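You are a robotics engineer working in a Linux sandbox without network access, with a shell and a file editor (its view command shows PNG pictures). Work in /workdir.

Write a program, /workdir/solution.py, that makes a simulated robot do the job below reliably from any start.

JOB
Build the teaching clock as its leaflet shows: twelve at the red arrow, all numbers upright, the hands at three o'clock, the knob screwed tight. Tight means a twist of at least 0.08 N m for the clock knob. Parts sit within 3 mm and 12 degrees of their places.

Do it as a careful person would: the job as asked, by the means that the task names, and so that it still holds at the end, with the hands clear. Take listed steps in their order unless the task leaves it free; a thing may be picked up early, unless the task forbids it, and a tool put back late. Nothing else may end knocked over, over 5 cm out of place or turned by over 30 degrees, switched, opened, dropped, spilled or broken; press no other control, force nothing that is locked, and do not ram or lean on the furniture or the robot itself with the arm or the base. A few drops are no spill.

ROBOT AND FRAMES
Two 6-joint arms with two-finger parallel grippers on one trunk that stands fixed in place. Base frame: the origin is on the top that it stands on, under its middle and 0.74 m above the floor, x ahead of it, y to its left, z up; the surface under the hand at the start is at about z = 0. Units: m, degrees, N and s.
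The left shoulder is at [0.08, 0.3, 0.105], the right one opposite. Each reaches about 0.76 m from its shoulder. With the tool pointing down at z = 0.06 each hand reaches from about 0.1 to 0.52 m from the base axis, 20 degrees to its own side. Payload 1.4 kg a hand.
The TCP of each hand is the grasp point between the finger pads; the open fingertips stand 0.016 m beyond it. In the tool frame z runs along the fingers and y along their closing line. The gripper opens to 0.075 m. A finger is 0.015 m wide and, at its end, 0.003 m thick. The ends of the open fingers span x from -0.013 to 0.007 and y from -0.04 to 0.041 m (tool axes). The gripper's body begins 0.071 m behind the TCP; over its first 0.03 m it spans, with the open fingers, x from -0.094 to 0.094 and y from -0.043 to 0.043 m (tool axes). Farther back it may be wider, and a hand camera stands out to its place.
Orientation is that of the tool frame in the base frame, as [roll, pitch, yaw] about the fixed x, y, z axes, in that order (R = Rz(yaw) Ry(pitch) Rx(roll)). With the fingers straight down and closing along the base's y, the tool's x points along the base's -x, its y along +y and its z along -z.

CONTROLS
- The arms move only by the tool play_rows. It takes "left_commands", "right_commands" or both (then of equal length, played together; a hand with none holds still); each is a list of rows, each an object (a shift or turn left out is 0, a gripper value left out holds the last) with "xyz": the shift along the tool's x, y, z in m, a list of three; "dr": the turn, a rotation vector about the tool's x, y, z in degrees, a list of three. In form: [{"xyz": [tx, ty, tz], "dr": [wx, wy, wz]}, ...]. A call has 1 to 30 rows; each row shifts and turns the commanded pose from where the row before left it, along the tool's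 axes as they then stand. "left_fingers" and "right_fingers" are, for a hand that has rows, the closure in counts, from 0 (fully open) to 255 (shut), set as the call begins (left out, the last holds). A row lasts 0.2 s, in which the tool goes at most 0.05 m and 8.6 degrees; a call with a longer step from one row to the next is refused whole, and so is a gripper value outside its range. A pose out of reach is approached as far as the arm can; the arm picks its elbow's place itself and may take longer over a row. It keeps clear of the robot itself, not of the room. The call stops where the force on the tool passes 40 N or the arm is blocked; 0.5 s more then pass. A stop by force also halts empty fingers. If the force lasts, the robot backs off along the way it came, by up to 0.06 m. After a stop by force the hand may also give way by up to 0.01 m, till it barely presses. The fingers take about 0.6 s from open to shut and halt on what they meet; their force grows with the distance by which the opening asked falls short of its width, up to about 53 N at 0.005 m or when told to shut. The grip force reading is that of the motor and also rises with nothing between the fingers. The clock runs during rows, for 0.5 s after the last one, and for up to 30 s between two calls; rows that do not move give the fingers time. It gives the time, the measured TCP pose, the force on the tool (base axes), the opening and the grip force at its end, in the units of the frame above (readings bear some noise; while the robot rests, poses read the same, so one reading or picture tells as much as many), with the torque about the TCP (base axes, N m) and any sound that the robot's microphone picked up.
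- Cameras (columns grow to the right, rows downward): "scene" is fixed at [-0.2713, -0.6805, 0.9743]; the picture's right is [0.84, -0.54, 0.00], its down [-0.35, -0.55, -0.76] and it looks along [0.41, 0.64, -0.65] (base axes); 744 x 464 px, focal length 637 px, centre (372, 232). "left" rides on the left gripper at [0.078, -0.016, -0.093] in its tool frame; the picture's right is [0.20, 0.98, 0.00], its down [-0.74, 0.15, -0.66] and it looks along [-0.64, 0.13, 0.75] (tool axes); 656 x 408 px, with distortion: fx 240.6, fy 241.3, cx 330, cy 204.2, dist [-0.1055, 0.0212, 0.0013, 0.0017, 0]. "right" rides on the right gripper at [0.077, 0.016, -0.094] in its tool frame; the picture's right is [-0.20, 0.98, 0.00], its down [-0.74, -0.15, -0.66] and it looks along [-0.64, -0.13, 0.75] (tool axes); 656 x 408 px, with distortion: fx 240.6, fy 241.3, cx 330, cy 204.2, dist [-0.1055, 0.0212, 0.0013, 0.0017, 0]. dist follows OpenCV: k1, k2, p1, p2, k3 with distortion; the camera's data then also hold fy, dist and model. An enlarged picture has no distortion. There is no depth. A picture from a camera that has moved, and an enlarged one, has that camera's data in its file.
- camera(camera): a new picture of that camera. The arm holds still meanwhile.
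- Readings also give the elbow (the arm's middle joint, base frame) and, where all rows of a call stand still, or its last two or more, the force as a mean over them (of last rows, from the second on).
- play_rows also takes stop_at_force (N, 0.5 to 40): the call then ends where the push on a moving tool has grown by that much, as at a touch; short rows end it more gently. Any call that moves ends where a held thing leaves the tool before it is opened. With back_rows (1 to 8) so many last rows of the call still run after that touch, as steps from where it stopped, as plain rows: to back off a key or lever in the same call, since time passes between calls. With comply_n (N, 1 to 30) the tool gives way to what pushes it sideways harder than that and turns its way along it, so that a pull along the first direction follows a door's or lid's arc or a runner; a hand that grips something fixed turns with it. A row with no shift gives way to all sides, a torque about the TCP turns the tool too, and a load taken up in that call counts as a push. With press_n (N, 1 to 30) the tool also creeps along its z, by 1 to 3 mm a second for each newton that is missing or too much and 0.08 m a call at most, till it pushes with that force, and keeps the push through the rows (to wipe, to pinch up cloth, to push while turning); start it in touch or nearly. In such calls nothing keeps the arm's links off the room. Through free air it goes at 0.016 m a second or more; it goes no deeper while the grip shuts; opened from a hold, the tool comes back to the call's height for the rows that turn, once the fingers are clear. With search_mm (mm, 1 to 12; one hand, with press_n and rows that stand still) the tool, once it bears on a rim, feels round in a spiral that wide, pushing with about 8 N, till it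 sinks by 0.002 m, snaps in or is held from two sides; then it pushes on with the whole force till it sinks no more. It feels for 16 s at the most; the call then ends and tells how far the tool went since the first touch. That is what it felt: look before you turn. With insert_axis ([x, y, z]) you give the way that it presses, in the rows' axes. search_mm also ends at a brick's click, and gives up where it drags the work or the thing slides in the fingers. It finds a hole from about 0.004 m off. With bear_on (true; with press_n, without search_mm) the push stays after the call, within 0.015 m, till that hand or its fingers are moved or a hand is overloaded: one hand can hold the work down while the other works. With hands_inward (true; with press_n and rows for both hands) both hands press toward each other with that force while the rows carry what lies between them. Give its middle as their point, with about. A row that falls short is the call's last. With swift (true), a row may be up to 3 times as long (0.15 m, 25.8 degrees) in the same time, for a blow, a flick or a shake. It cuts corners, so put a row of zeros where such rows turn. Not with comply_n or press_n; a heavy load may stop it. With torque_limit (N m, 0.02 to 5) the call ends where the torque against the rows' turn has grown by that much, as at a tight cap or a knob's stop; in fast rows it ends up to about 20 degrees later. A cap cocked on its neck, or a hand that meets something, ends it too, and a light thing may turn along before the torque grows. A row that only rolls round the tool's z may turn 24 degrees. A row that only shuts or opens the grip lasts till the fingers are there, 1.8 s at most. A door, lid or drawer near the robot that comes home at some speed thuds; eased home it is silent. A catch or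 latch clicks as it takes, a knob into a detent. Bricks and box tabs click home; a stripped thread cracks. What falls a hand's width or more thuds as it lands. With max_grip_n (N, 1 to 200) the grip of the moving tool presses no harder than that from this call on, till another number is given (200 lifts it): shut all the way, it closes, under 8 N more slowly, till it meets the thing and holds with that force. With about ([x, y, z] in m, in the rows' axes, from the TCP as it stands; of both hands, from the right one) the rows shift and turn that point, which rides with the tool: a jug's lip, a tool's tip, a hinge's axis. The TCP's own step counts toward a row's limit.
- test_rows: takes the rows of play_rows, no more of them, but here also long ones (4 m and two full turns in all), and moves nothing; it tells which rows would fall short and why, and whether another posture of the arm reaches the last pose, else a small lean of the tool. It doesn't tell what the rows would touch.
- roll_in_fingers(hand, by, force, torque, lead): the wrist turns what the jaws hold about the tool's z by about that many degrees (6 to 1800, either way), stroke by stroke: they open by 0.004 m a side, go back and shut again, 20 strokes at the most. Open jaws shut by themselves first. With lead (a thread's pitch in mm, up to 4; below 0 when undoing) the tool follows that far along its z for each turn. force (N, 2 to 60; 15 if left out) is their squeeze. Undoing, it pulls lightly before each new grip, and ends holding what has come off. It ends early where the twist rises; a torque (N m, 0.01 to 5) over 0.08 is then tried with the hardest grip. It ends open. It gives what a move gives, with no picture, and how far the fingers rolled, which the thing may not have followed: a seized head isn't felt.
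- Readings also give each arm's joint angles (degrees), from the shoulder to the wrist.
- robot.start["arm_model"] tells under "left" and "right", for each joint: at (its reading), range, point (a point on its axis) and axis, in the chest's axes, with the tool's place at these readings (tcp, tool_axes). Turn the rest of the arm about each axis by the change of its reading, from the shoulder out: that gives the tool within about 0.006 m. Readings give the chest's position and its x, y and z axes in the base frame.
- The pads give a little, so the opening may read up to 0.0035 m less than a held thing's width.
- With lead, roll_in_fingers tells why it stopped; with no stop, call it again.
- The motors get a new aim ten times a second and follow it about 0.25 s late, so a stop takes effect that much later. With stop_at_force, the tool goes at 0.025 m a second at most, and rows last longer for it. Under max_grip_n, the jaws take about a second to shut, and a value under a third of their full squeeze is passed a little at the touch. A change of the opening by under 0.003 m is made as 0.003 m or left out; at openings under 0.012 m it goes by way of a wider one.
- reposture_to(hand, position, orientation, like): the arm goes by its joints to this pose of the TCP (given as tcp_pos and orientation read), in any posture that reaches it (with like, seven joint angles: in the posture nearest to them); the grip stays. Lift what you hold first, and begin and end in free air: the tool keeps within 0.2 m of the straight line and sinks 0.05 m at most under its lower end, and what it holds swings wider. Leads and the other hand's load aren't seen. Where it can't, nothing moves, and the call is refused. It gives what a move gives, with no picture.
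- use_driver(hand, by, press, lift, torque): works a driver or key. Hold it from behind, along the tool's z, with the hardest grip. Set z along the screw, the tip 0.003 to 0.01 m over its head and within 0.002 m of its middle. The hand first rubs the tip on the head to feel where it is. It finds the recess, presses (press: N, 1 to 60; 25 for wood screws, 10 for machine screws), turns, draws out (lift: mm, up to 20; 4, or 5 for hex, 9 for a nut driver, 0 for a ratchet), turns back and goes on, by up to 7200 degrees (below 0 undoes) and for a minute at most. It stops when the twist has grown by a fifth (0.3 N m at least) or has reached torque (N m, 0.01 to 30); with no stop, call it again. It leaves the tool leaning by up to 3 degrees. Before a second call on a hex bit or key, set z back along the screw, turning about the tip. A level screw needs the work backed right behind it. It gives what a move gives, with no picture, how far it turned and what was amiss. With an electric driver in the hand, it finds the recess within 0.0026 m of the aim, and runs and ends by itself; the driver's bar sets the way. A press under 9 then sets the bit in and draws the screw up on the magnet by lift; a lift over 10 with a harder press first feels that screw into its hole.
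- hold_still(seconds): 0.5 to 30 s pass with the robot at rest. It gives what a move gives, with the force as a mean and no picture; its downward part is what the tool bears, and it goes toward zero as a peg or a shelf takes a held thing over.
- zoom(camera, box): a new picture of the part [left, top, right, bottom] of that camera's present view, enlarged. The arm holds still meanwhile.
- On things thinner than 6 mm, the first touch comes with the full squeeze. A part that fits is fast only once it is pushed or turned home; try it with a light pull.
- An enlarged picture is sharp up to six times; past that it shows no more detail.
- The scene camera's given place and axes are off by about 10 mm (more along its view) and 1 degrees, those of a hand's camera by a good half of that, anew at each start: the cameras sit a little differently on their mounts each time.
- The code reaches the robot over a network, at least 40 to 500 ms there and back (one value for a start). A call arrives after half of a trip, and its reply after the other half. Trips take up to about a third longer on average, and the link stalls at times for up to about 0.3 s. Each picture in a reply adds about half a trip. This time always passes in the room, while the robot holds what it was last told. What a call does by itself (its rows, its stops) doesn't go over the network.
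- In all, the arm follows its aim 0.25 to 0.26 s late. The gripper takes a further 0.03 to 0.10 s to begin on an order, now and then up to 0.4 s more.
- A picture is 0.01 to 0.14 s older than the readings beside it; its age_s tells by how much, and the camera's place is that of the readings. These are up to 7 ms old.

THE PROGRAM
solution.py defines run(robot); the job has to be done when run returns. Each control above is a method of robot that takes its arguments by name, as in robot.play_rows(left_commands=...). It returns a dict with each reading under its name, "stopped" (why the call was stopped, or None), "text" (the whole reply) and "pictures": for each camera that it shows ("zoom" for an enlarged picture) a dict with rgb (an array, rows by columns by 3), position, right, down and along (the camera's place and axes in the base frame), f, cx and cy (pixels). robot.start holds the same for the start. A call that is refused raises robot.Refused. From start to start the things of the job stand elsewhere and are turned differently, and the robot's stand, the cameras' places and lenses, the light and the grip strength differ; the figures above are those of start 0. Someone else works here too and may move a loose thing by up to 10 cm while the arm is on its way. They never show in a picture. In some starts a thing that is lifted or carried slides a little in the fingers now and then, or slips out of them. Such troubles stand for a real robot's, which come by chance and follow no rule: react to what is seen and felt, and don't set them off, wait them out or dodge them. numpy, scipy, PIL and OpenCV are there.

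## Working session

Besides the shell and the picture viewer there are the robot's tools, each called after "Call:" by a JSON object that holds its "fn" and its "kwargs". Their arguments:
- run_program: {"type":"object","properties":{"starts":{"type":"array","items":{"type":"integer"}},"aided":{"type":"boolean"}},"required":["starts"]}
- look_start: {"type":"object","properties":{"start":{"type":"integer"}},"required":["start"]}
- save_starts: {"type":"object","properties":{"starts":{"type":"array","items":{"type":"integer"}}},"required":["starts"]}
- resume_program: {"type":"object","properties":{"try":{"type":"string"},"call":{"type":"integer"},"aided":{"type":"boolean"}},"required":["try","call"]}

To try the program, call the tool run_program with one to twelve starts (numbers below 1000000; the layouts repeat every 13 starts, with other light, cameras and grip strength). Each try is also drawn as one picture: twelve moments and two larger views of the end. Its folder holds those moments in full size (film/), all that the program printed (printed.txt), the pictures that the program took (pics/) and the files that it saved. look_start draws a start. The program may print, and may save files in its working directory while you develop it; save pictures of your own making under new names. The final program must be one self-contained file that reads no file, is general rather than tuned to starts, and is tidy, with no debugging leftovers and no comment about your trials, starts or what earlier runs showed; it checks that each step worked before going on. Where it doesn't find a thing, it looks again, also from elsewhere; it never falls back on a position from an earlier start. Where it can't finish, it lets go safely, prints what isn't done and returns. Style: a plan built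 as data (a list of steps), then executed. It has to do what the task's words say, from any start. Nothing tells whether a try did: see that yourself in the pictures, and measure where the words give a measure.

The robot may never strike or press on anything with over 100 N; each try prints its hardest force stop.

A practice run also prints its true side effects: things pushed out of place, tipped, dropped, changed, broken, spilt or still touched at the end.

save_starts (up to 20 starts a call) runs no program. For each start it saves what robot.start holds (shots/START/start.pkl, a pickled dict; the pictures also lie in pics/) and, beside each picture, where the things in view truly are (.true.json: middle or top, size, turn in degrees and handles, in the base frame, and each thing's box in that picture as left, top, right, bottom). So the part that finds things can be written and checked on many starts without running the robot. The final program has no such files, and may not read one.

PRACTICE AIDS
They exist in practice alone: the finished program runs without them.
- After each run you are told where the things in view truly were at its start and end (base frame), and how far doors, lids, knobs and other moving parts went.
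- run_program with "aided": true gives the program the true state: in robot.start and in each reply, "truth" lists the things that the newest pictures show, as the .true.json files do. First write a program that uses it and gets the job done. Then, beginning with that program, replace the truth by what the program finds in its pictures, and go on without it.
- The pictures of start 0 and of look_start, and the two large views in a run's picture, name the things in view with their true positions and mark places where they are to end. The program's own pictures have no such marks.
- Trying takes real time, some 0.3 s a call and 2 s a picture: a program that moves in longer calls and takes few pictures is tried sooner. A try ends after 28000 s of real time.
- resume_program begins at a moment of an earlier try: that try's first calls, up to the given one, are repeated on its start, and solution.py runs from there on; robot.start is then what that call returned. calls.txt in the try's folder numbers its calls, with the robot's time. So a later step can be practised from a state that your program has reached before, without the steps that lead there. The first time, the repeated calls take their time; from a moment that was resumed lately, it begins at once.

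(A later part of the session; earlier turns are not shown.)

View /workdir/tmp/scenes0.png

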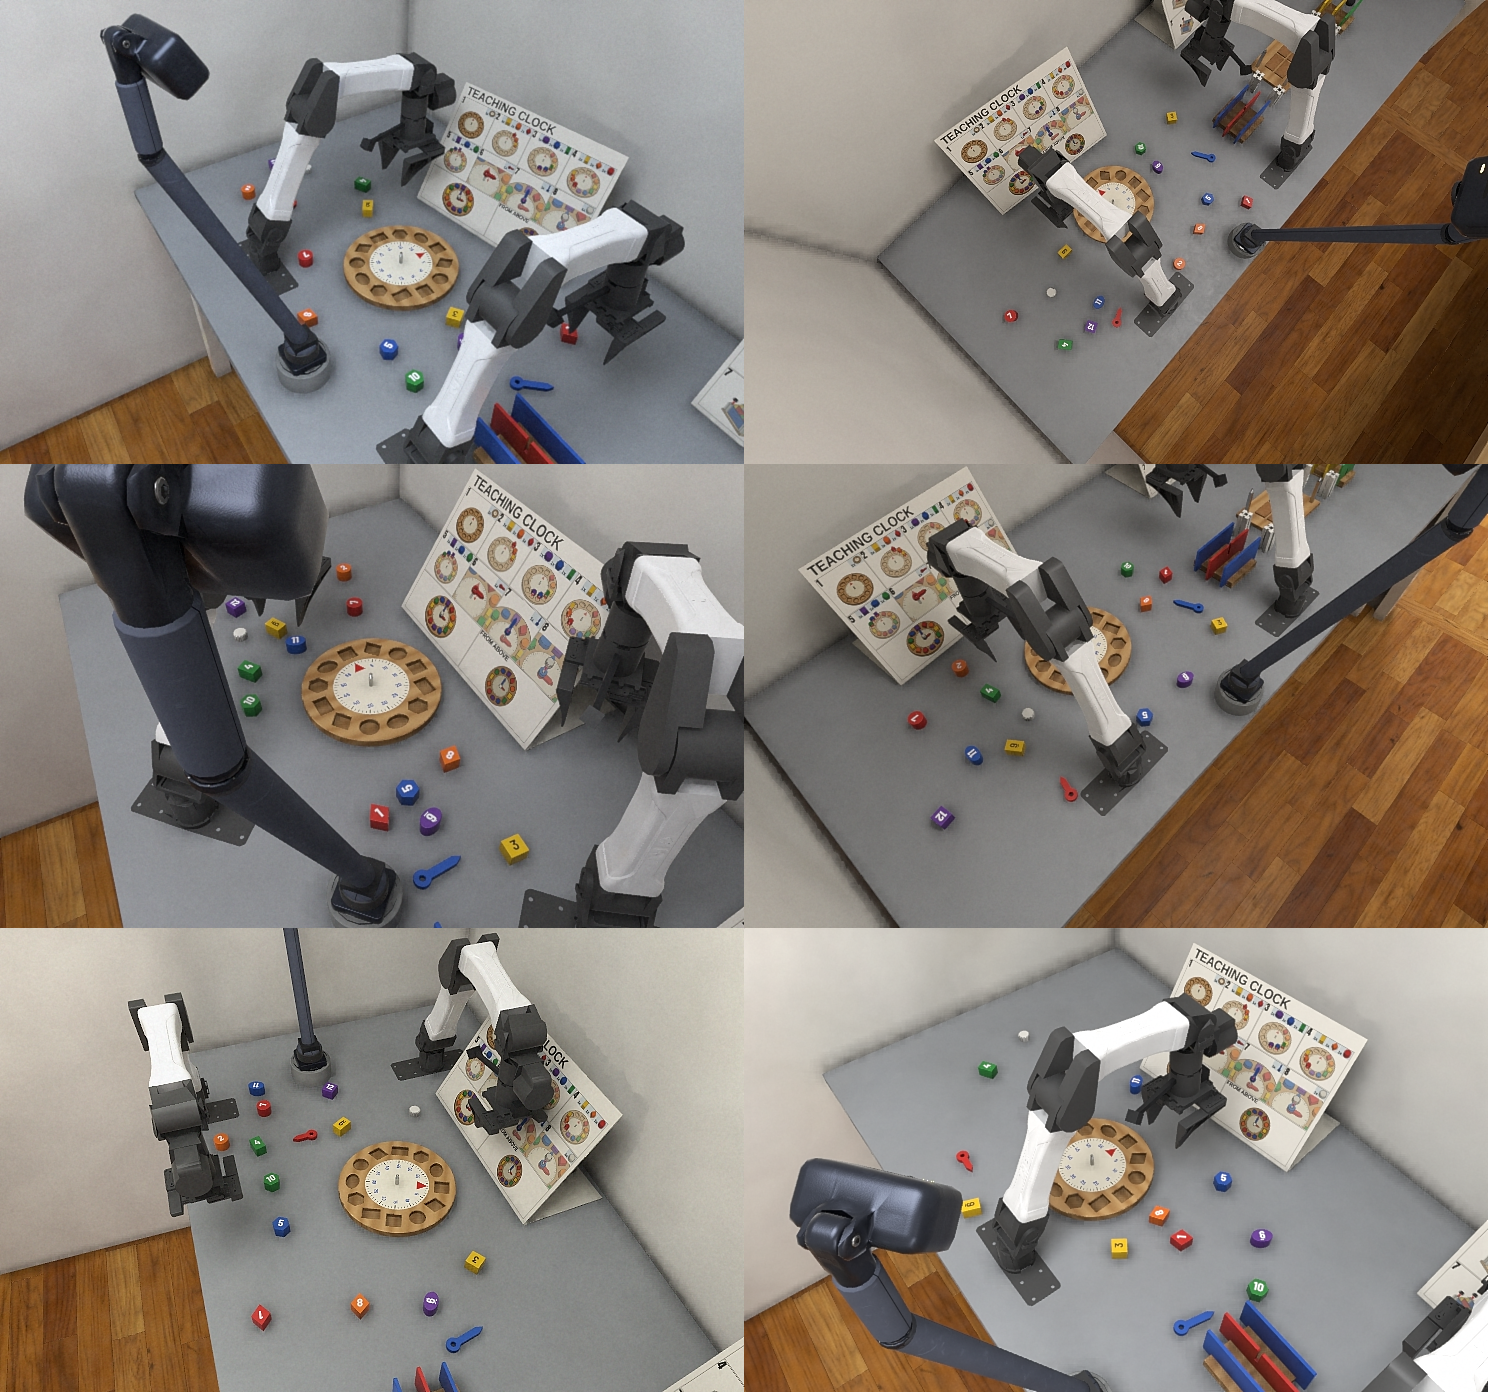

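View /workdir/tmp/scenes1.png

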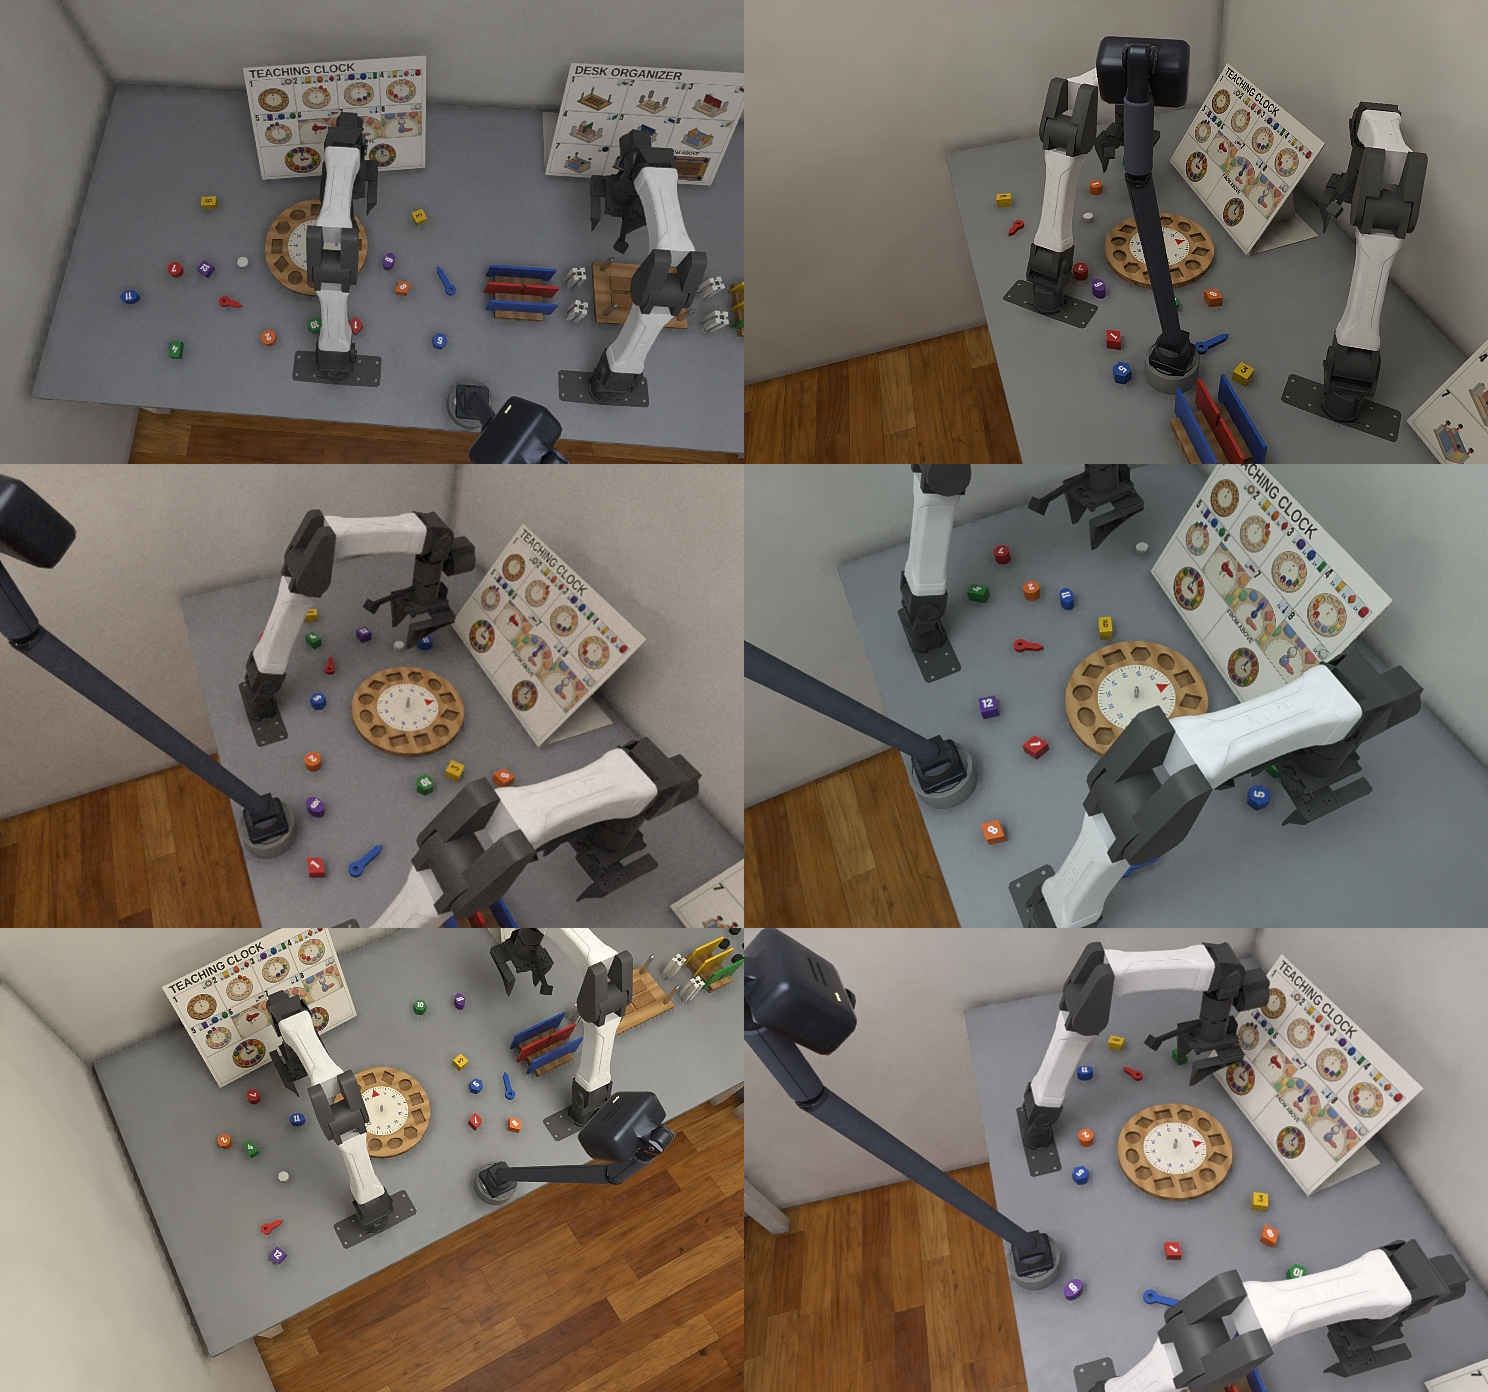

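```bash
cd /workdir; python3 -c "
import pickle, numpy as np
for i in [0,1,2,3,4,5,6,7,8,10,11,12]:
    s=pickle.load(open(f'shots/{i}/start.pkl','rb'))
    print(i, s['chest position'], s['chest axes'])
    for h in ['left','right']:
        print('  ',h, s[h+'_tcp_pos'], s[h+'_orientation'], s[h+'_joint angles'], s['arm_model'][h]['point'][:2], s['arm_model'][h]['axis'][:2], s['arm_model'][h]['range'][0])
    for c,p in s['pictures'].items(): print('     ',c,p['rgb'].shape,p['f'],p['cx'],p['cy'],p.get('fy'),p.get('dist'))
"
cat > solution.py <<'E'
import pickle
def run(robot):
    r = robot.zoom(camera='scene', box=[400,70,640,260])
    r = robot.zoom(camera='scene', box=[440,80,540,160])
    r = robot.zoom(camera='scene', box=[520,110,630,200])
    r = robot.zoom(camera='scene', box=[420,140,530,230])
    r = robot.zoom(camera='scene', box=[490,170,600,260])
    r = robot.zoom(camera='scene', box=[335,215,470,320])
    print(r['text'])
    print({k:(v if k!='rgb' else v.shape) for k,v in r['pictures']['zoom'].items()})
    print(r.keys())
    print(robot.start['truth'])
    print([a for a in dir(robot) if not a.startswith('_')])
E
```

```text
0 [0.0001, -0.0001, 0.105] [[1.0, 0.0, 0.0], [0.0, 1.0, 0.0], [0.0, 0.0, 1.0]]
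   left [0.3995, 0.2976, 0.1202] [-179.8, 0.3, -179.9] [0.3, 24.7, 0.0, 75.4, 79.5, 89.8, 0.4] [[0.06, 0.3, -0.0409], [0.08, 0.2999, 0.0]] [[0.0, 0.0, -1.0], [0.0048, 1.0, 0.0]] [-148.0, 173.0]
   right [0.3972, -0.2979, 0.1297] [179.9, -0.5, 179.8] [0.2, 25.2, 0.0, 72.6, 82.7, 89.9, 0.4] [[0.06, -0.3, -0.0409], [0.08, -0.2999, 0.0]] [[0.0, 0.0, 1.0], [-0.0041, 1.0, 0.0]] [-148.0, 173.0]
      scene (464, 744, 3) 637.4 372.0 232.0 None None
      right (408, 656, 3) 240.6 330.0 204.2 241.3 [-0.1055  0.0212  0.0013  0.0017  0.    ]
      left (408, 656, 3) 240.6 330.0 204.2 241.3 [-0.1055  0.0212  0.0013  0.0017  0.    ]
1 [-0.0, 0.0, 0.1049] [[1.0, 0.0, 0.0], [0.0, 1.0, 0.0], [0.0, 0.0, 1.0]]
   left [0.3981, 0.2979, 0.1311] [-179.9, 0.1, -179.8] [0.2, 24.9, 0.0, 72.8, 82.3, 89.9, 0.4] [[0.06, 0.3, -0.0409], [0.08, 0.2999, 0.0]] [[0.0, 0.0, -1.0], [0.004, 1.0, 0.0]] [-148.0, 173.0]
   right [0.398, -0.298, 0.1312] [179.8, -0.1, 179.9] [0.2, 25.0, 0.0, 72.7, 82.4, 89.8, 0.3] [[0.06, -0.3, -0.0409], [0.08, -0.2999, 0.0]] [[0.0, 0.0, 1.0], [-0.0036, 1.0, 0.0]] [-148.0, 173.0]
      scene (464, 744, 3) 363.3 372.0 232.0 None None
      right (408, 656, 3) 240.6 330.0 204.2 241.3 [-0.1055  0.0212  0.0013  0.0017  0.    ]
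      left (408, 656, 3) 240.6 330.0 204.2 241.3 [-0.1055  0.0212  0.0013  0.0017  0.    ]
2 [0.0, 0.0001, 0.105] [[1.0, 0.0, 0.0], [0.0, 1.0, 0.0], [0.0, 0.0, 1.0]]
   left [0.3988, 0.2979, 0.1227] [-179.9, 0.3, -179.9] [0.2, 24.7, 0.0, 75.0, 80.1, 89.9, 0.4] [[0.06, 0.3, -0.0409], [0.08, 0.2999, 0.0]] [[0.0, 0.0, -1.0], [0.0041, 1.0, 0.0]] [-148.0, 173.0]
   right [0.2992, -0.242, 0.1307] [179.8, -0.2, -179.8] [11.5, 3.8, 0.0, 99.4, 77.0, 89.8, 11.3] [[0.06, -0.3, -0.0409], [0.0796, -0.296, 0.0]] [[0.0, 0.0, 1.0], [-0.1988, 0.98, 0.0]] [-148.0, 173.0]
      scene (464, 744, 3) 585.7 372.0 232.0 None None
      right (408, 656, 3) 240.6 330.0 204.2 241.3 [-0.1055  0.0212  0.0013  0.0017  0.    ]
      left (408, 656, 3) 240.6 330.0 204.2 241.3 [-0.1055  0.0212  0.0013  0.0017  0.    ]
3 [-0.0, -0.0001, 0.1051] [[1.0, 0.0, 0.0], [0.0, 1.0, 0.0], [0.0, 0.0, 1.0]]
   left [0.4001, 0.2978, 0.1156] [-179.8, 0.5, -179.9] [0.2, 24.6, 0.0, 76.6, 78.3, 89.8, 0.3] [[0.06, 0.3, -0.0409], [0.08, 0.2999, 0.0]] [[0.0, 0.0, -1.0], [0.0039, 1.0, 0.0]] [-148.0, 173.0]
   right [0.3988, -0.2978, 0.1307] [179.9, 0.2, 179.8] [0.3, 24.9, 0.0, 72.8, 82.2, 89.9, 0.4] [[0.06, -0.3, -0.0409], [0.08, -0.2999, 0.0]] [[0.0, 0.0, 1.0], [-0.0044, 1.0, 0.0]] [-148.0, 173.0]
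      scene (464, 744, 3) 471.9 372.0 232.0 None None
      right (408, 656, 3) 240.6 330.0 204.2 241.3 [-0.1055  0.0212  0.0013  0.0017  0.    ]
      left (408, 656, 3) 240.6 330.0 204.2 241.3 [-0.1055  0.0212  0.0013  0.0017  0.    ]
4 [-0.0001, -0.0001, 0.105] [[1.0, 0.0, 0.0], [0.0, 1.0, 0.0], [0.0, 0.0, 1.0]]
   left [0.3976, 0.2976, 0.1316] [-179.8, -0.1, -179.9] [0.3, 24.9, 0.0, 72.6, 82.6, 89.8, 0.4] [[0.06, 0.3, -0.0409], [0.08, 0.2999, 0.0]] [[0.0, 0.0, -1.0], [0.0046, 1.0, 0.0]] [-148.0, 173.0]
   right [0.3981, -0.2982, 0.1308] [179.9, 0.0, 179.9] [0.2, 24.9, 0.0, 72.8, 82.3, 89.9, 0.3] [[0.06, -0.3, -0.0409], [0.08, -0.2999, 0.0]] [[0.0, 0.0, 1.0], [-0.0037, 1.0, 0.0]] [-148.0, 173.0]
      scene (464, 744, 3) 637.4 372.0 232.0 None None
      right (408, 656, 3) 240.6 330.0 204.2 241.3 [-0.1055  0.0212  0.0013  0.0017  0.    ]
      left (408, 656, 3) 240.6 330.0 204.2 241.3 [-0.1055  0.0212  0.0013  0.0017  0.    ]
5 [-0.0, -0.0002, 0.1049] [[1.0, 0.0, 0.0], [0.0, 1.0, 0.0], [0.0, 0.0, 1.0]]
   left [0.3978, 0.2979, 0.1313] [-179.8, -0.1, -179.9] [0.2, 24.9, 0.0, 72.7, 82.4, 89.8, 0.3] [[0.06, 0.3, -0.0409], [0.08, 0.2999, 0.0]] [[0.0, 0.0, -1.0], [0.0037, 1.0, 0.0]] [-148.0, 173.0]
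   right [0.3979, -0.2983, 0.1308] [179.9, 0.0, 179.8] [0.2, 24.9, 0.0, 72.9, 82.3, 89.9, 0.4] [[0.06, -0.3, -0.0409], [0.08, -0.2999, 0.0]] [[0.0, 0.0, 1.0], [-0.0038, 1.0, 0.0]] [-148.0, 173.0]
      scene (464, 744, 3) 637.4 372.0 232.0 None None
      right (408, 656, 3) 240.6 330.0 204.2 241.3 [-0.1055  0.0212  0.0013  0.0017  0.    ]
      left (408, 656, 3) 240.6 330.0 204.2 241.3 [-0.1055  0.0212  0.0013  0.0017  0.    ]
6 [0.0001, 0.0, 0.105] [[1.0, 0.0, 0.0], [0.0, 1.0, 0.0], [0.0, 0.0, 1.0]]
   left [0.3968, 0.298, 0.1319] [-179.8, -0.2, -179.9] [0.2, 24.9, 0.0, 72.7, 82.7, 89.8, 0.3] [[0.06, 0.3, -0.0409], [0.08, 0.2999, 0.0]] [[0.0, 0.0, -1.0], [0.0039, 1.0, 0.0]] [-148.0, 173.0]
   right [0.3974, -0.2979, 0.1312] [179.8, -0.1, 179.9] [0.2, 24.9, 0.0, 72.8, 82.4, 89.8, 0.3] [[0.06, -0.3, -0.0409], [0.08, -0.2999, 0.0]] [[0.0, 0.0, 1.0], [-0.0038, 1.0, 0.0]] [-148.0, 173.0]
      scene (464, 744, 3) 637.4 372.0 232.0 None None
      right (408, 656, 3) 240.6 330.0 204.2 241.3 [-0.1055  0.0212  0.0013  0.0017  0.    ]
      left (408, 656, 3) 240.6 330.0 204.2 241.3 [-0.1055  0.0212  0.0013  0.0017  0.    ]
7 [-0.0001, 0.0, 0.105] [[1.0, 0.0, 0.0], [0.0, 1.0, 0.0], [0.0, 0.0, 1.0]]
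   left [0.3968, 0.2979, 0.1312] [-179.9, -0.4, -179.9] [0.3, 24.9, 0.0, 72.7, 82.7, 89.9, 0.3] [[0.06, 0.3, -0.0409], [0.08, 0.2999, 0.0]] [[0.0, 0.0, -1.0], [0.0044, 1.0, 0.0]] [-148.0, 173.0]
   right [0.3886, -0.2199, 0.1308] [179.8, 0.1, -179.4] [12.1, 24.6, 0.0, 73.2, 82.1, 89.8, 11.5] [[0.06, -0.3, -0.0409], [0.0795, -0.2958, 0.0]] [[0.0, 0.0, 1.0], [-0.2099, 0.9777, 0.0]] [-148.0, 173.0]
      scene (464, 744, 3) 637.4 372.0 232.0 None None
      right (408, 656, 3) 240.6 330.0 204.2 241.3 [-0.1055  0.0212  0.0013  0.0017  0.    ]
      left (408, 656, 3) 240.6 330.0 204.2 241.3 [-0.1055  0.0212  0.0013  0.0017  0.    ]
8 [0.0001, -0.0, 0.105] [[1.0, 0.0, 0.0], [0.0, 1.0, 0.0], [0.0, 0.0, 1.0]]
   left [0.3989, 0.2977, 0.1204] [-179.9, 0.2, -179.9] [0.3, 24.6, 0.0, 75.6, 79.6, 89.9, 0.4] [[0.06, 0.3, -0.0409], [0.08, 0.2999, 0.0]] [[0.0, 0.0, -1.0], [0.0047, 1.0, 0.0]] [-148.0, 173.0]
   right [0.3982, -0.2985, 0.1313] [179.8, 0.2, 179.7] [0.1, 24.8, 0.0, 72.9, 82.2, 89.8, 0.5] [[0.06, -0.3, -0.0409], [0.08, -0.2999, 0.0]] [[0.0, 0.0, 1.0], [-0.0024, 1.0, 0.0]] [-148.0, 173.0]
      scene (464, 744, 3) 506.7 372.0 232.0 None None
      right (408, 656, 3) 240.6 330.0 204.2 241.3 [-0.1055  0.0212  0.0013  0.0017  0.    ]
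      left (408, 656, 3) 240.6 330.0 204.2 241.3 [-0.1055  0.0212  0.0013  0.0017  0.    ]
10 [0.0002, -0.0, 0.105] [[1.0, 0.0, 0.0], [0.0, 1.0, 0.0], [0.0, 0.0, 1.0]]
   left [0.3967, 0.298, 0.1328] [-179.9, -0.4, -179.9] [0.2, 25.0, 0.0, 72.2, 83.1, 89.9, 0.3] [[0.06, 0.3, -0.0409], [0.08, 0.2999, 0.0]] [[0.0, 0.0, -1.0], [0.0039, 1.0, 0.0]] [-148.0, 173.0]
   right [0.3974, -0.2981, 0.1313] [179.8, -0.2, 179.8] [0.2, 24.9, 0.0, 72.7, 82.6, 89.8, 0.3] [[0.06, -0.3, -0.0409], [0.08, -0.2999, 0.0]] [[0.0, 0.0, 1.0], [-0.0034, 1.0, 0.0]] [-148.0, 173.0]
      scene (464, 744, 3) 572.9 372.0 232.0 None None
      right (408, 656, 3) 240.6 330.0 204.2 241.3 [-0.1055  0.0212  0.0013  0.0017  0.    ]
      left (408, 656, 3) 240.6 330.0 204.2 241.3 [-0.1055  0.0212  0.0013  0.0017  0.    ]
11 [-0.0002, 0.0, 0.1052] [[1.0, 0.0, 0.0], [0.0, 1.0, 0.0], [0.0, 0.0, 1.0]]
   left [0.3994, 0.2976, 0.1173] [-179.8, 0.4, -179.9] [0.2, 24.6, 0.0, 76.3, 78.7, 89.8, 0.3] [[0.06, 0.3, -0.0409], [0.08, 0.2999, 0.0]] [[0.0, 0.0, -1.0], [0.0043, 1.0, 0.0]] [-148.0, 173.0]
   right [0.3974, -0.2979, 0.131] [179.7, -0.1, -180.0] [0.2, 24.8, 0.0, 72.8, 82.4, 89.7, 0.2] [[0.06, -0.3, -0.0409], [0.08, -0.2999, 0.0]] [[0.0, 0.0, 1.0], [-0.0033, 1.0, 0.0]] [-148.0, 173.0]
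      scene (464, 744, 3) 586.5 372.0 232.0 None None
      right (408, 656, 3) 240.6 330.0 204.2 241.3 [-0.1055  0.0212  0.0013  0.0017  0.    ]
      left (408, 656, 3) 240.6 330.0 204.2 241.3 [-0.1055  0.0212  0.0013  0.0017  0.    ]
12 [-0.0, 0.0001, 0.1051] [[1.0, 0.0, 0.0], [0.0, 1.0, 0.0], [0.0, 0.0, 1.0]]
   left [0.3981, 0.2978, 0.1333] [-179.8, 0.1, -179.9] [0.3, 24.9, 0.0, 72.2, 82.8, 89.8, 0.4] [[0.06, 0.3, -0.0409], [0.08, 0.2999, 0.0]] [[0.0, 0.0, -1.0], [0.0046, 1.0, 0.0]] [-148.0, 173.0]
   right [0.3972, -0.2981, 0.1312] [179.9, -0.1, 179.9] [0.2, 24.8, 0.0, 72.8, 82.5, 89.9, 0.3] [[0.06, -0.3, -0.0409], [0.08, -0.2999, 0.0]] [[0.0, 0.0, 1.0], [-0.0035, 1.0, 0.0]] [-148.0, 173.0]
      scene (464, 744, 3) 528.1 372.0 232.0 None None
      right (408, 656, 3) 240.6 330.0 204.2 241.3 [-0.1055  0.0212  0.0013  0.0017  0.    ]
      left (408, 656, 3) 240.6 330.0 204.2 241.3 [-0.1055  0.0212  0.0013  0.0017  0.    ]
```

Call:
{"fn": "run_program", "kwargs": {"starts": [0], "aided": true}}

```text
start 0: the program ran to its end; ended at 2 s after 6 calls; force stops 0; side effects: none; picture: runs/003_start0/film.png
truly, at the start (base frame, m): clock board middle [0.305, 0.127, 0.025], turned -93.0 degrees; number one block middle [0.469, -0.209, 0.013], turned 0.0 degrees; number two block middle [0.133, 0.547, 0.013], turned -51.0 degrees; number three block middle [0.309, -0.056, 0.013], turned 125.0 degrees; number four block middle [0.387, 0.418, 0.013], turned -154.0 degrees; number five block middle [0.155, -0.052, 0.013], turned 23.0 degrees; number six block middle [0.284, -0.121, 0.013], turned -107.0 degrees; number seven block middle [0.14, 0.257, 0.013], turned -173.0 degrees; number eight block middle [0.061, 0.101, 0.013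], turned -133.0 degrees; number nine block middle [0.347, 0.33, 0.013], turned 145.0 degrees; number ten block middle [0.154, -0.137, 0.013], turned 4.0 degrees; number twelve block middle [0.239, 0.614, 0.013], turned 82.0 degrees; minute hand middle [0.332, -0.255, 0.005], turned -132.0 degrees; clock knob middle [0.303, 0.56, 0.008], turned 8.0 degrees; long wall middle [0.257, -0.36, 0.041], turned -90.0 degrees; long divider middle [0.215, -0.36, 0.041], turned -90.0 degrees
truly, at the end (base frame, m): clock board middle [0.305, 0.127, 0.025], turned -93.0 degrees; number one block middle [0.469, -0.209, 0.013], turned 0.0 degrees; number two block middle [0.133, 0.547, 0.013], turned -51.0 degrees; number three block middle [0.309, -0.056, 0.013], turned 125.0 degrees; number four block middle [0.387, 0.418, 0.013], turned -154.0 degrees; number five block middle [0.155, -0.052, 0.013], turned 23.0 degrees; number six block middle [0.284, -0.121, 0.013], turned -107.0 degrees; number seven block middle [0.14, 0.257, 0.013], turned -173.0 degrees; number eight block middle [0.061, 0.101, 0.013], turned -133.0 degrees; number nine block middle [0.347, 0.33, 0.013], turned 145.0 degrees; number ten block middle [0.154, -0.137, 0.013], turned 4.0 degrees; number twelve block middle [0.239, 0.614, 0.013], turned 82.0 degrees; minute hand middle [0.332, -0.255, 0.005], turned -132.0 degrees; clock knob middle [0.303, 0.56, 0.008], turned 8.0 degrees; long wall middle [0.257, -0.36, 0.041], turned -90.0 degrees; long divider middle [0.215, -0.36, 0.041], turned -90.0 degrees
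, 'age_s': 0.034, 'rgb': (464, 744, 3)}
dict_keys(['stopped', 'text', '4.42 times; it has an f, cx and cy of its own', 'truth', 'pictures'])
[{'name': 'clock board', 'centre': [0.305, 0.127, 0.025], 'size': [0.25, 0.25, 0.049], 'yaw': -93.0, 'tilt': 0, 'foot_top_z': [0.0, 0.049]}, {'name': 'number one block', 'centre': [0.469, -0.209, 0.013], 'size': [0.035, 0.043, 0.025], 'yaw': 0.0, 'tilt': 0, 'foot_top_z': [0.0, 0.025]}, {'name': 'number two block', 'centre': [0.133, 0.547, 0.013], 'size': [0.033, 0.033, 0.025], 'yaw': -51.0, 'tilt': 0, 'foot_top_z': [0.0, 0.025]}, {'name': 'number three block', 'centre': [0.309, -0.056, 0.013], 'size': [0.029, 0.029, 0.025], 'yaw': 125.0, 'tilt': 0, 'foot_top_z': [0.0, 0.025]}, {'name': 'number four block', 'centre': [0.387, 0.418, 0.013], 'size': [0.024, 0.036, 0.025], 'yaw': -154.0, 'tilt': 0, 'foot_top_z': [0.0, 0.025]}, {'name': 'number five block', 'centre': [0.155, -0.052, 0.013], 'size': [0.036, 0.031, 0.025], 'yaw': 23.0, 'tilt': 0, 'foot_top_z': [0.0, 0.025]}, {'name': 'number six block', 'centre': [0.284, -0.121, 0.013], 'size': [0.039, 0.027, 0.025], 'yaw': -107.0, 'tilt': 0, 'foot_top_z': [0.0, 0.025]}, {'name': 'number seven block', 'centre': [0.14, 0.257, 0.013], 'size': [0.033, 0.033, 0.025], 'yaw': -173.0, 'tilt': 0, 'foot_top_z': [0.0, 0.025]}, {'name': 'number eight block', 'centre': [0.061, 0.101, 0.013], 'size': [0.035, 0.043, 0.025], 'yaw': -133.0, 'tilt': 0, 'foot_top_z': [0.0, 0.025]}, {'name': 'number nine block', 'centre': [0.347, 0.33, 0.013], 'size': [0.024, 0.036, 0.025], 'yaw': 145.0, 'tilt': 0, 'foot_top_z': [0.0, 0.025]}, {'name': 'number ten block', 'centre': [0.154, -0.137, 0.013], 'size': [0.036, 0.031, 0.025], 'yaw': 4.0, 'tilt': 0, 'foot_top_z': [0.0, 0.025]}, {'name': 'number twelve block', 'centre':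 [0.239, 0.614, 0.013], 'size': [0.029, 0.029, 0.025], 'yaw': 82.0, 'tilt': 0, 'foot_top_z': [0.0, 0.025]}, {'name': 'minute hand', 'centre': [0.332, -0.255, 0.005], 'size': [0.026, 0.078, 0.01], 'yaw': -132.0, 'tilt': 0, 'foot_top_z': [0.0, 0.01]}, {'name': 'clock knob', 'centre': [0.303, 0.56, 0.008], 'size': [0.027, 0.027, 0.015], 'yaw': 8.0, 'tilt': 0, 'foot_top_z': [0.0, 0.015]}, {'name': 'long wall', 'centre': [0.257, -0.36, 0.041], 'size': [0.152, 0.006, 0.069], 'yaw': -90.0, 'tilt': 0, 'foot_top_z': [0.006, 0.075]}, {'name': 'long divider', 'centre': [0.215, -0.36, 0.041], 'size': [0.162, 0.006, 0.069], 'yaw': -90.0, 'tilt': 0, 'foot_top_z': [0.006, 0.075]}]
['Refused', 'start']
```

```bash
cd /workdir; ls -R runs/003_start0; cat runs/003_start0/printed.txt | head -c 1500; cat runs/003_start0/calls.txt; cat runs/003_start0/pics/001*.json
python3 -c "
import cv2,glob,numpy as np
f=sorted(glob.glob('runs/003_start0/pics/*zoom*.png')); ims=[cv2.imread(x) for x in f]; print([i.shape for i in ims])
H=max(i.shape[0] for i in ims);W=max(i.shape[1] for i in ims)
ims=[cv2.copyMakeBorder(i,0,H-i.shape[0],0,W-i.shape[1],0) for i in ims]
cv2.imwrite('tmp/a.png',np.vstack([np.hstack(ims[k*2:k*2+2]) for k in range(3)]))"
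```

```text
runs/003_start0:
calls.txt
film
film.png
pics
printed.txt
solution.py

runs/003_start0/film:
00_0s.png
01_0s.png
02_0s.png
03_0s.png
04_0s.png
05_0s.png
06_2s.png
07_2s.png
08_2s.png
09_2s.png
10_2s.png
11_2s.png

runs/003_start0/pics:
000_left.json
000_left.png
000_right.json
000_right.png
000_scene.json
000_scene.png
001_zoom.json
001_zoom.png
002_zoom.json
002_zoom.png
003_zoom.json
003_zoom.png
004_zoom.json
004_zoom.png
005_zoom.json
005_zoom.png
006_zoom.json
006_zoom.png
4.42 times; it has an f, cx and cy of its own
{'position': array([-0.2713, -0.6805,  0.9743]), 'right': array([ 0.8406, -0.5417,  0.    ]), 'down': array([-0.3533, -0.5482, -0.7581]), 'along': array([ 0.4107,  0.6372, -0.6522]), 'f': 2816.8, 'cx': 237.2, 'cy': 75.1, 'age_s': 0.034, 'rgb': (464, 744, 3)}
dict_keys(['stopped', 'text', '4.42 times; it has an f, cx and cy of its own', 'truth', 'pictures'])
[{'name': 'clock board', 'centre': [0.305, 0.127, 0.025], 'size': [0.25, 0.25, 0.049], 'yaw': -93.0, 'tilt': 0, 'foot_top_z': [0.0, 0.049]}, {'name': 'number one block', 'centre': [0.469, -0.209, 0.013], 'size': [0.035, 0.043, 0.025], 'yaw': 0.0, 'tilt': 0, 'foot_top_z': [0.0, 0.025]}, {'name': 'number two block', 'centre': [0.133, 0.547, 0.013], 'size': [0.033, 0.033, 0.025], 'yaw': -51.0, 'tilt': 0, 'foot_top_z': [0.0, 0.025]}, {'name': 'number three block', 'centre': [0.309, -0.056, 0.013], 'size': [0.029, 0.029, 0.025], 'yaw': 125.0, 'tilt': 0, 'foot_top_z': [0.0, 0.025]}, {'name': 'number four block', 'centre': [0.387, 0.418, 0.013], 'size': [0.024, 0.036, 0.025], 'yaw': -154.0, 'tilt': 0, 'foot_top_z': [0.0, 0.025]}, {'name': 'number five block', 'centre': [0.155, -0.052, 0.013], 'size': [0.036, 0.031, 0.025], 'yaw': 23.0, 'tilt': 0, 'foot_top_z': [0.0, 0.025]}, {'name': 'number six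 block', 'centre': [0.284, -0.121, 0.013], 'size': [0.039, 0.027, 0.025], 'yaw': -107.0, 'tilt': 0, 'foot_top_z': [0.0, 0.025]}, {'name': 'number seven block', 'centre': [0.14, 0.257, 0.013], '1 0.1 s zoom
2 0.4 s zoom
3 0.6 s zoom
4 0.9 s zoom
5 1.1 s zoom
6 1.4 s zoom
{"position": [-0.2713, -0.6805, 0.9743], "right": [0.8406, -0.5417, 0.0], "down": [-0.3533, -0.5482, -0.7581], "along": [0.4107, 0.6372, -0.6522], "f": 1556.6, "cx": 10.6, "cy": 395.6, "age_s": 0.048}[(464, 744, 3), (464, 744, 3), (464, 744, 3), (464, 744, 3), (464, 744, 3), (464, 744, 3)]
```

View /workdir/tmp/a.png

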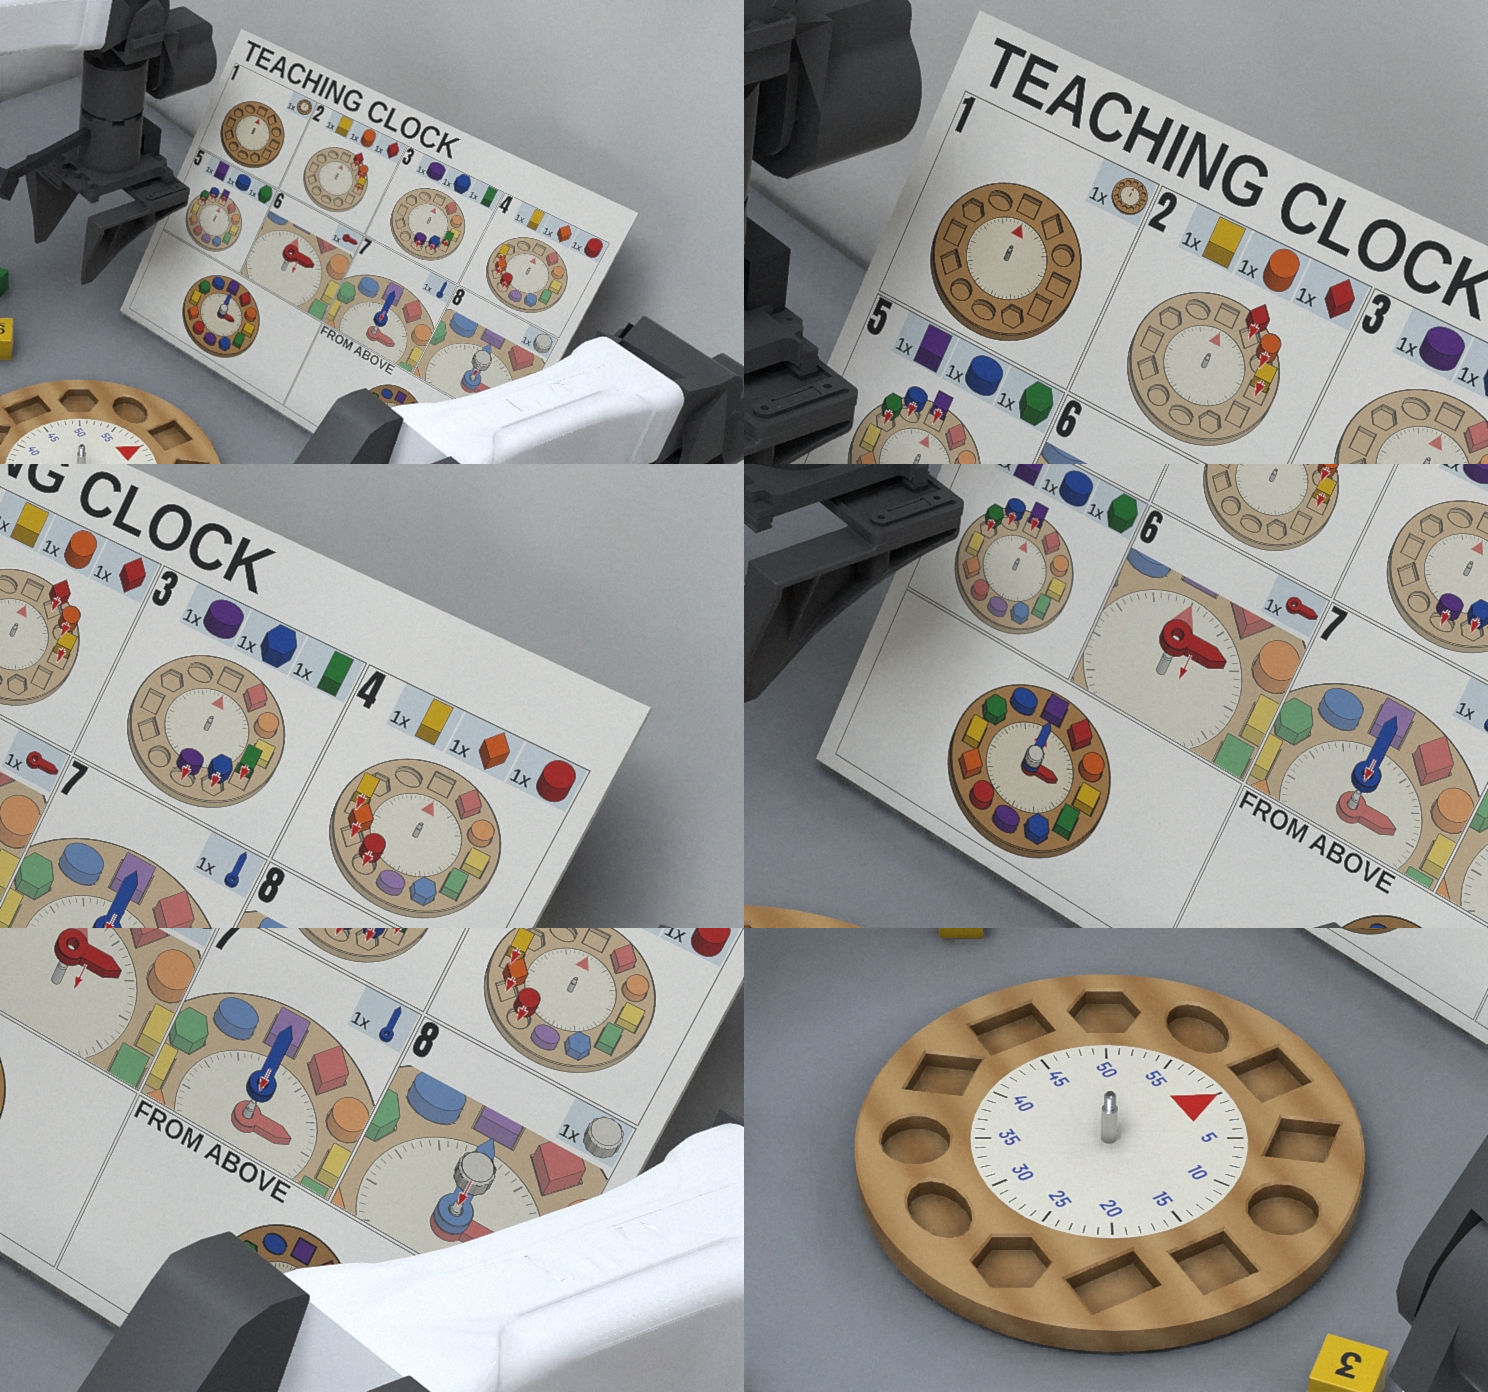

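View /workdir/runs/003_start0/film.png

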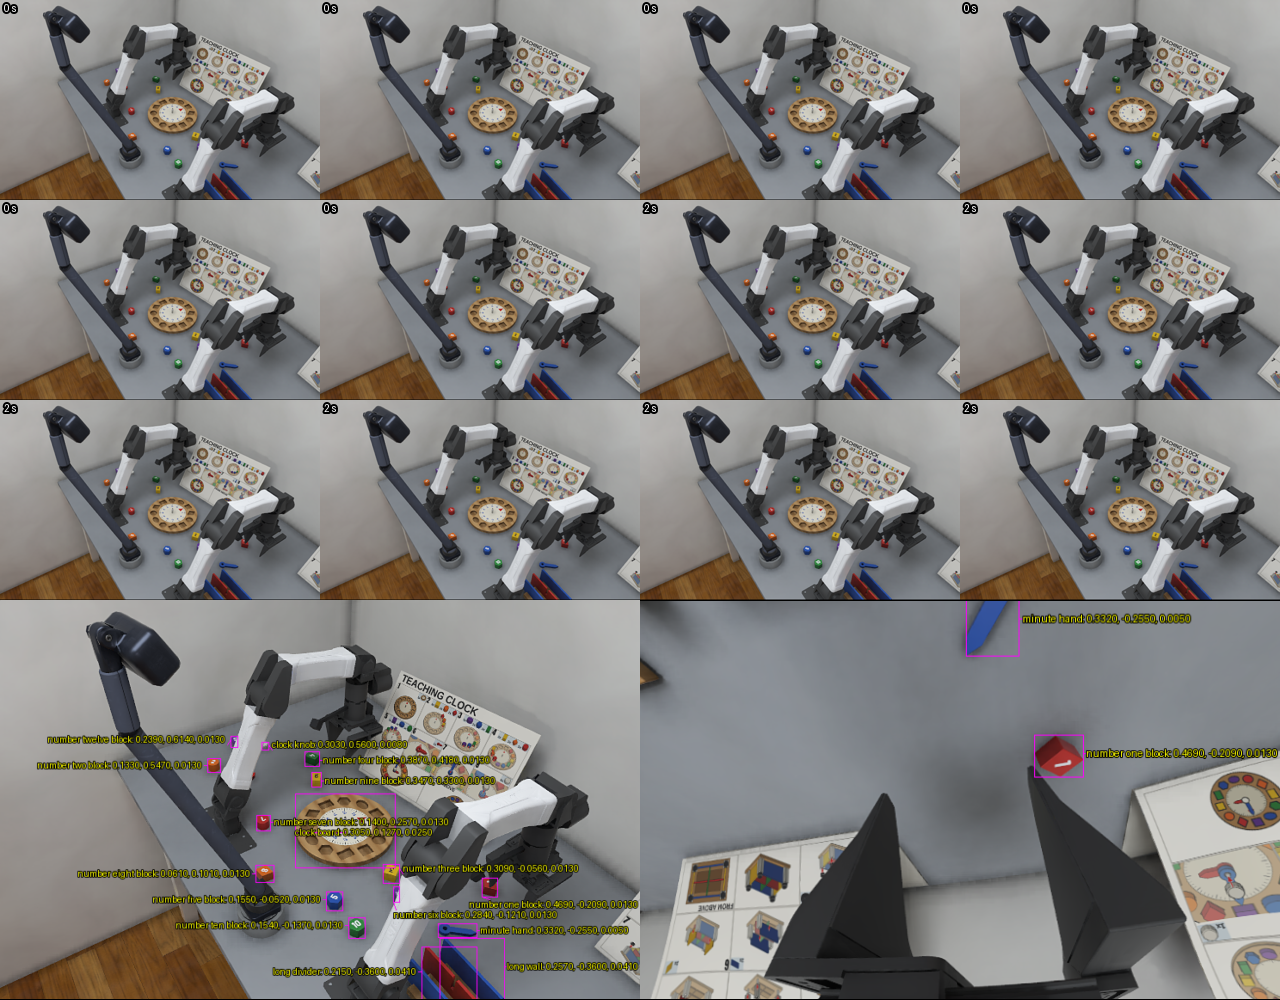

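```bash
cd /workdir; cat > solution.py <<'E'
import pickle, numpy as np, os, time
from scipy.spatial.transform import Rotation as Ro
LOG=[]
def pose(r,h):
    T=np.eye(4); T[:3,:3]=Ro.from_euler('xyz',r[h+'_orientation'],degrees=True).as_matrix(); T[:3,3]=r[h+'_tcp_pos']; return T
def rows(A,B,step=0.02,ang=6):
    D=np.linalg.inv(A)@B
    rv=Ro.from_matrix(D[:3,:3]).as_rotvec()
    n=max(1,int(np.ceil(max(np.linalg.norm(D[:3,3])/step,np.degrees(np.linalg.norm(rv))/ang))))
    out=[]
    for i in range(n):
        Ri=Ro.from_rotvec(rv*i/n).as_matrix()
        out.append({'xyz':(Ri.T@D[:3,3]/n).tolist(),'dr':np.degrees(rv/n).tolist()})
    return out
def down(x,y,z,yaw):
    T=np.eye(4); T[:3,:3]=Ro.from_euler('xyz',[180,0,180+yaw],degrees=True).as_matrix(); T[:3,3]=[x,y,z]; return T
def run(robot):
    print(os.getcwd(), os.listdir('.'))
    h='left'
    C=[pose(robot.start,h)]
    def go(T,tag='',**k):
        t=time.time()
        r=robot.play_rows(left_commands=rows(C[0],T),**k); C[0]=T.copy()
        P=pose(r,h); e=P[:3,3]-T[:3,3]; w=Ro.from_matrix(P[:3,:3]@T[:3,:3].T).as_rotvec(degrees=True)
        print(tag, r['clock'], np.round(T[:3,3]*1000,1), 'read',np.round(P[:3,3]*1000,1),'err',np.round(e*1000,1),np.round(w,1), r['left_joint angles'], r['left_ft_force'], r['stopped'], round(time.time()-t,2))
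        LOG.append((tag,T,r)); return r
    r=go(C[0],'zero'); print(r['text']); print(r.keys())
    go(C[0],'zero')
    T=down(0.36,0.16,0.10,0)
    go(T,'big'); go(T,'zero'); go(T,'zero')
    r=robot.camera(camera='left'); LOG.append(('cam',T,r)); print(r['text'])
    r=robot.zoom(camera='left',box=[0,0,656,408]); LOG.append(('zoom',T,r)); print(r['text'])
    for ax in range(3):
        for s in [1]*6+[-1]*12+[1]*6:
            T=T.copy(); T[ax,3]+=s*0.001; go(T,f'ax{ax}')
    for i,(x,y,z,yaw) in enumerate([(0.36,0.13,0.10,0),(0.34,0.127,0.07,0),(0.305,0.16,0.10,80),(0.305,0.09,0.10,-90),(0.25,0.13,0.1,-140)]):
        T=down(x,y,z,yaw); 
        M=C[0].copy()
        if i==3: go(down(0.305,0.13,0.10,0),'mid')
        go(T,'big'); go(T,'zero')
        r=robot.camera(camera='left'); LOG.append(('cam',T,r))
        r=robot.zoom(camera='left',box=[128,40,528,290]); LOG.append(('zoom',T,r))
    r=robot.test_rows(left_commands=[{'xyz':[0,0,-0.3]},{'xyz':[0.5,0,0]}]); print(r)
    pickle.dump(LOG,open('log.pkl','wb'))
E
```

```text
(no output)
```

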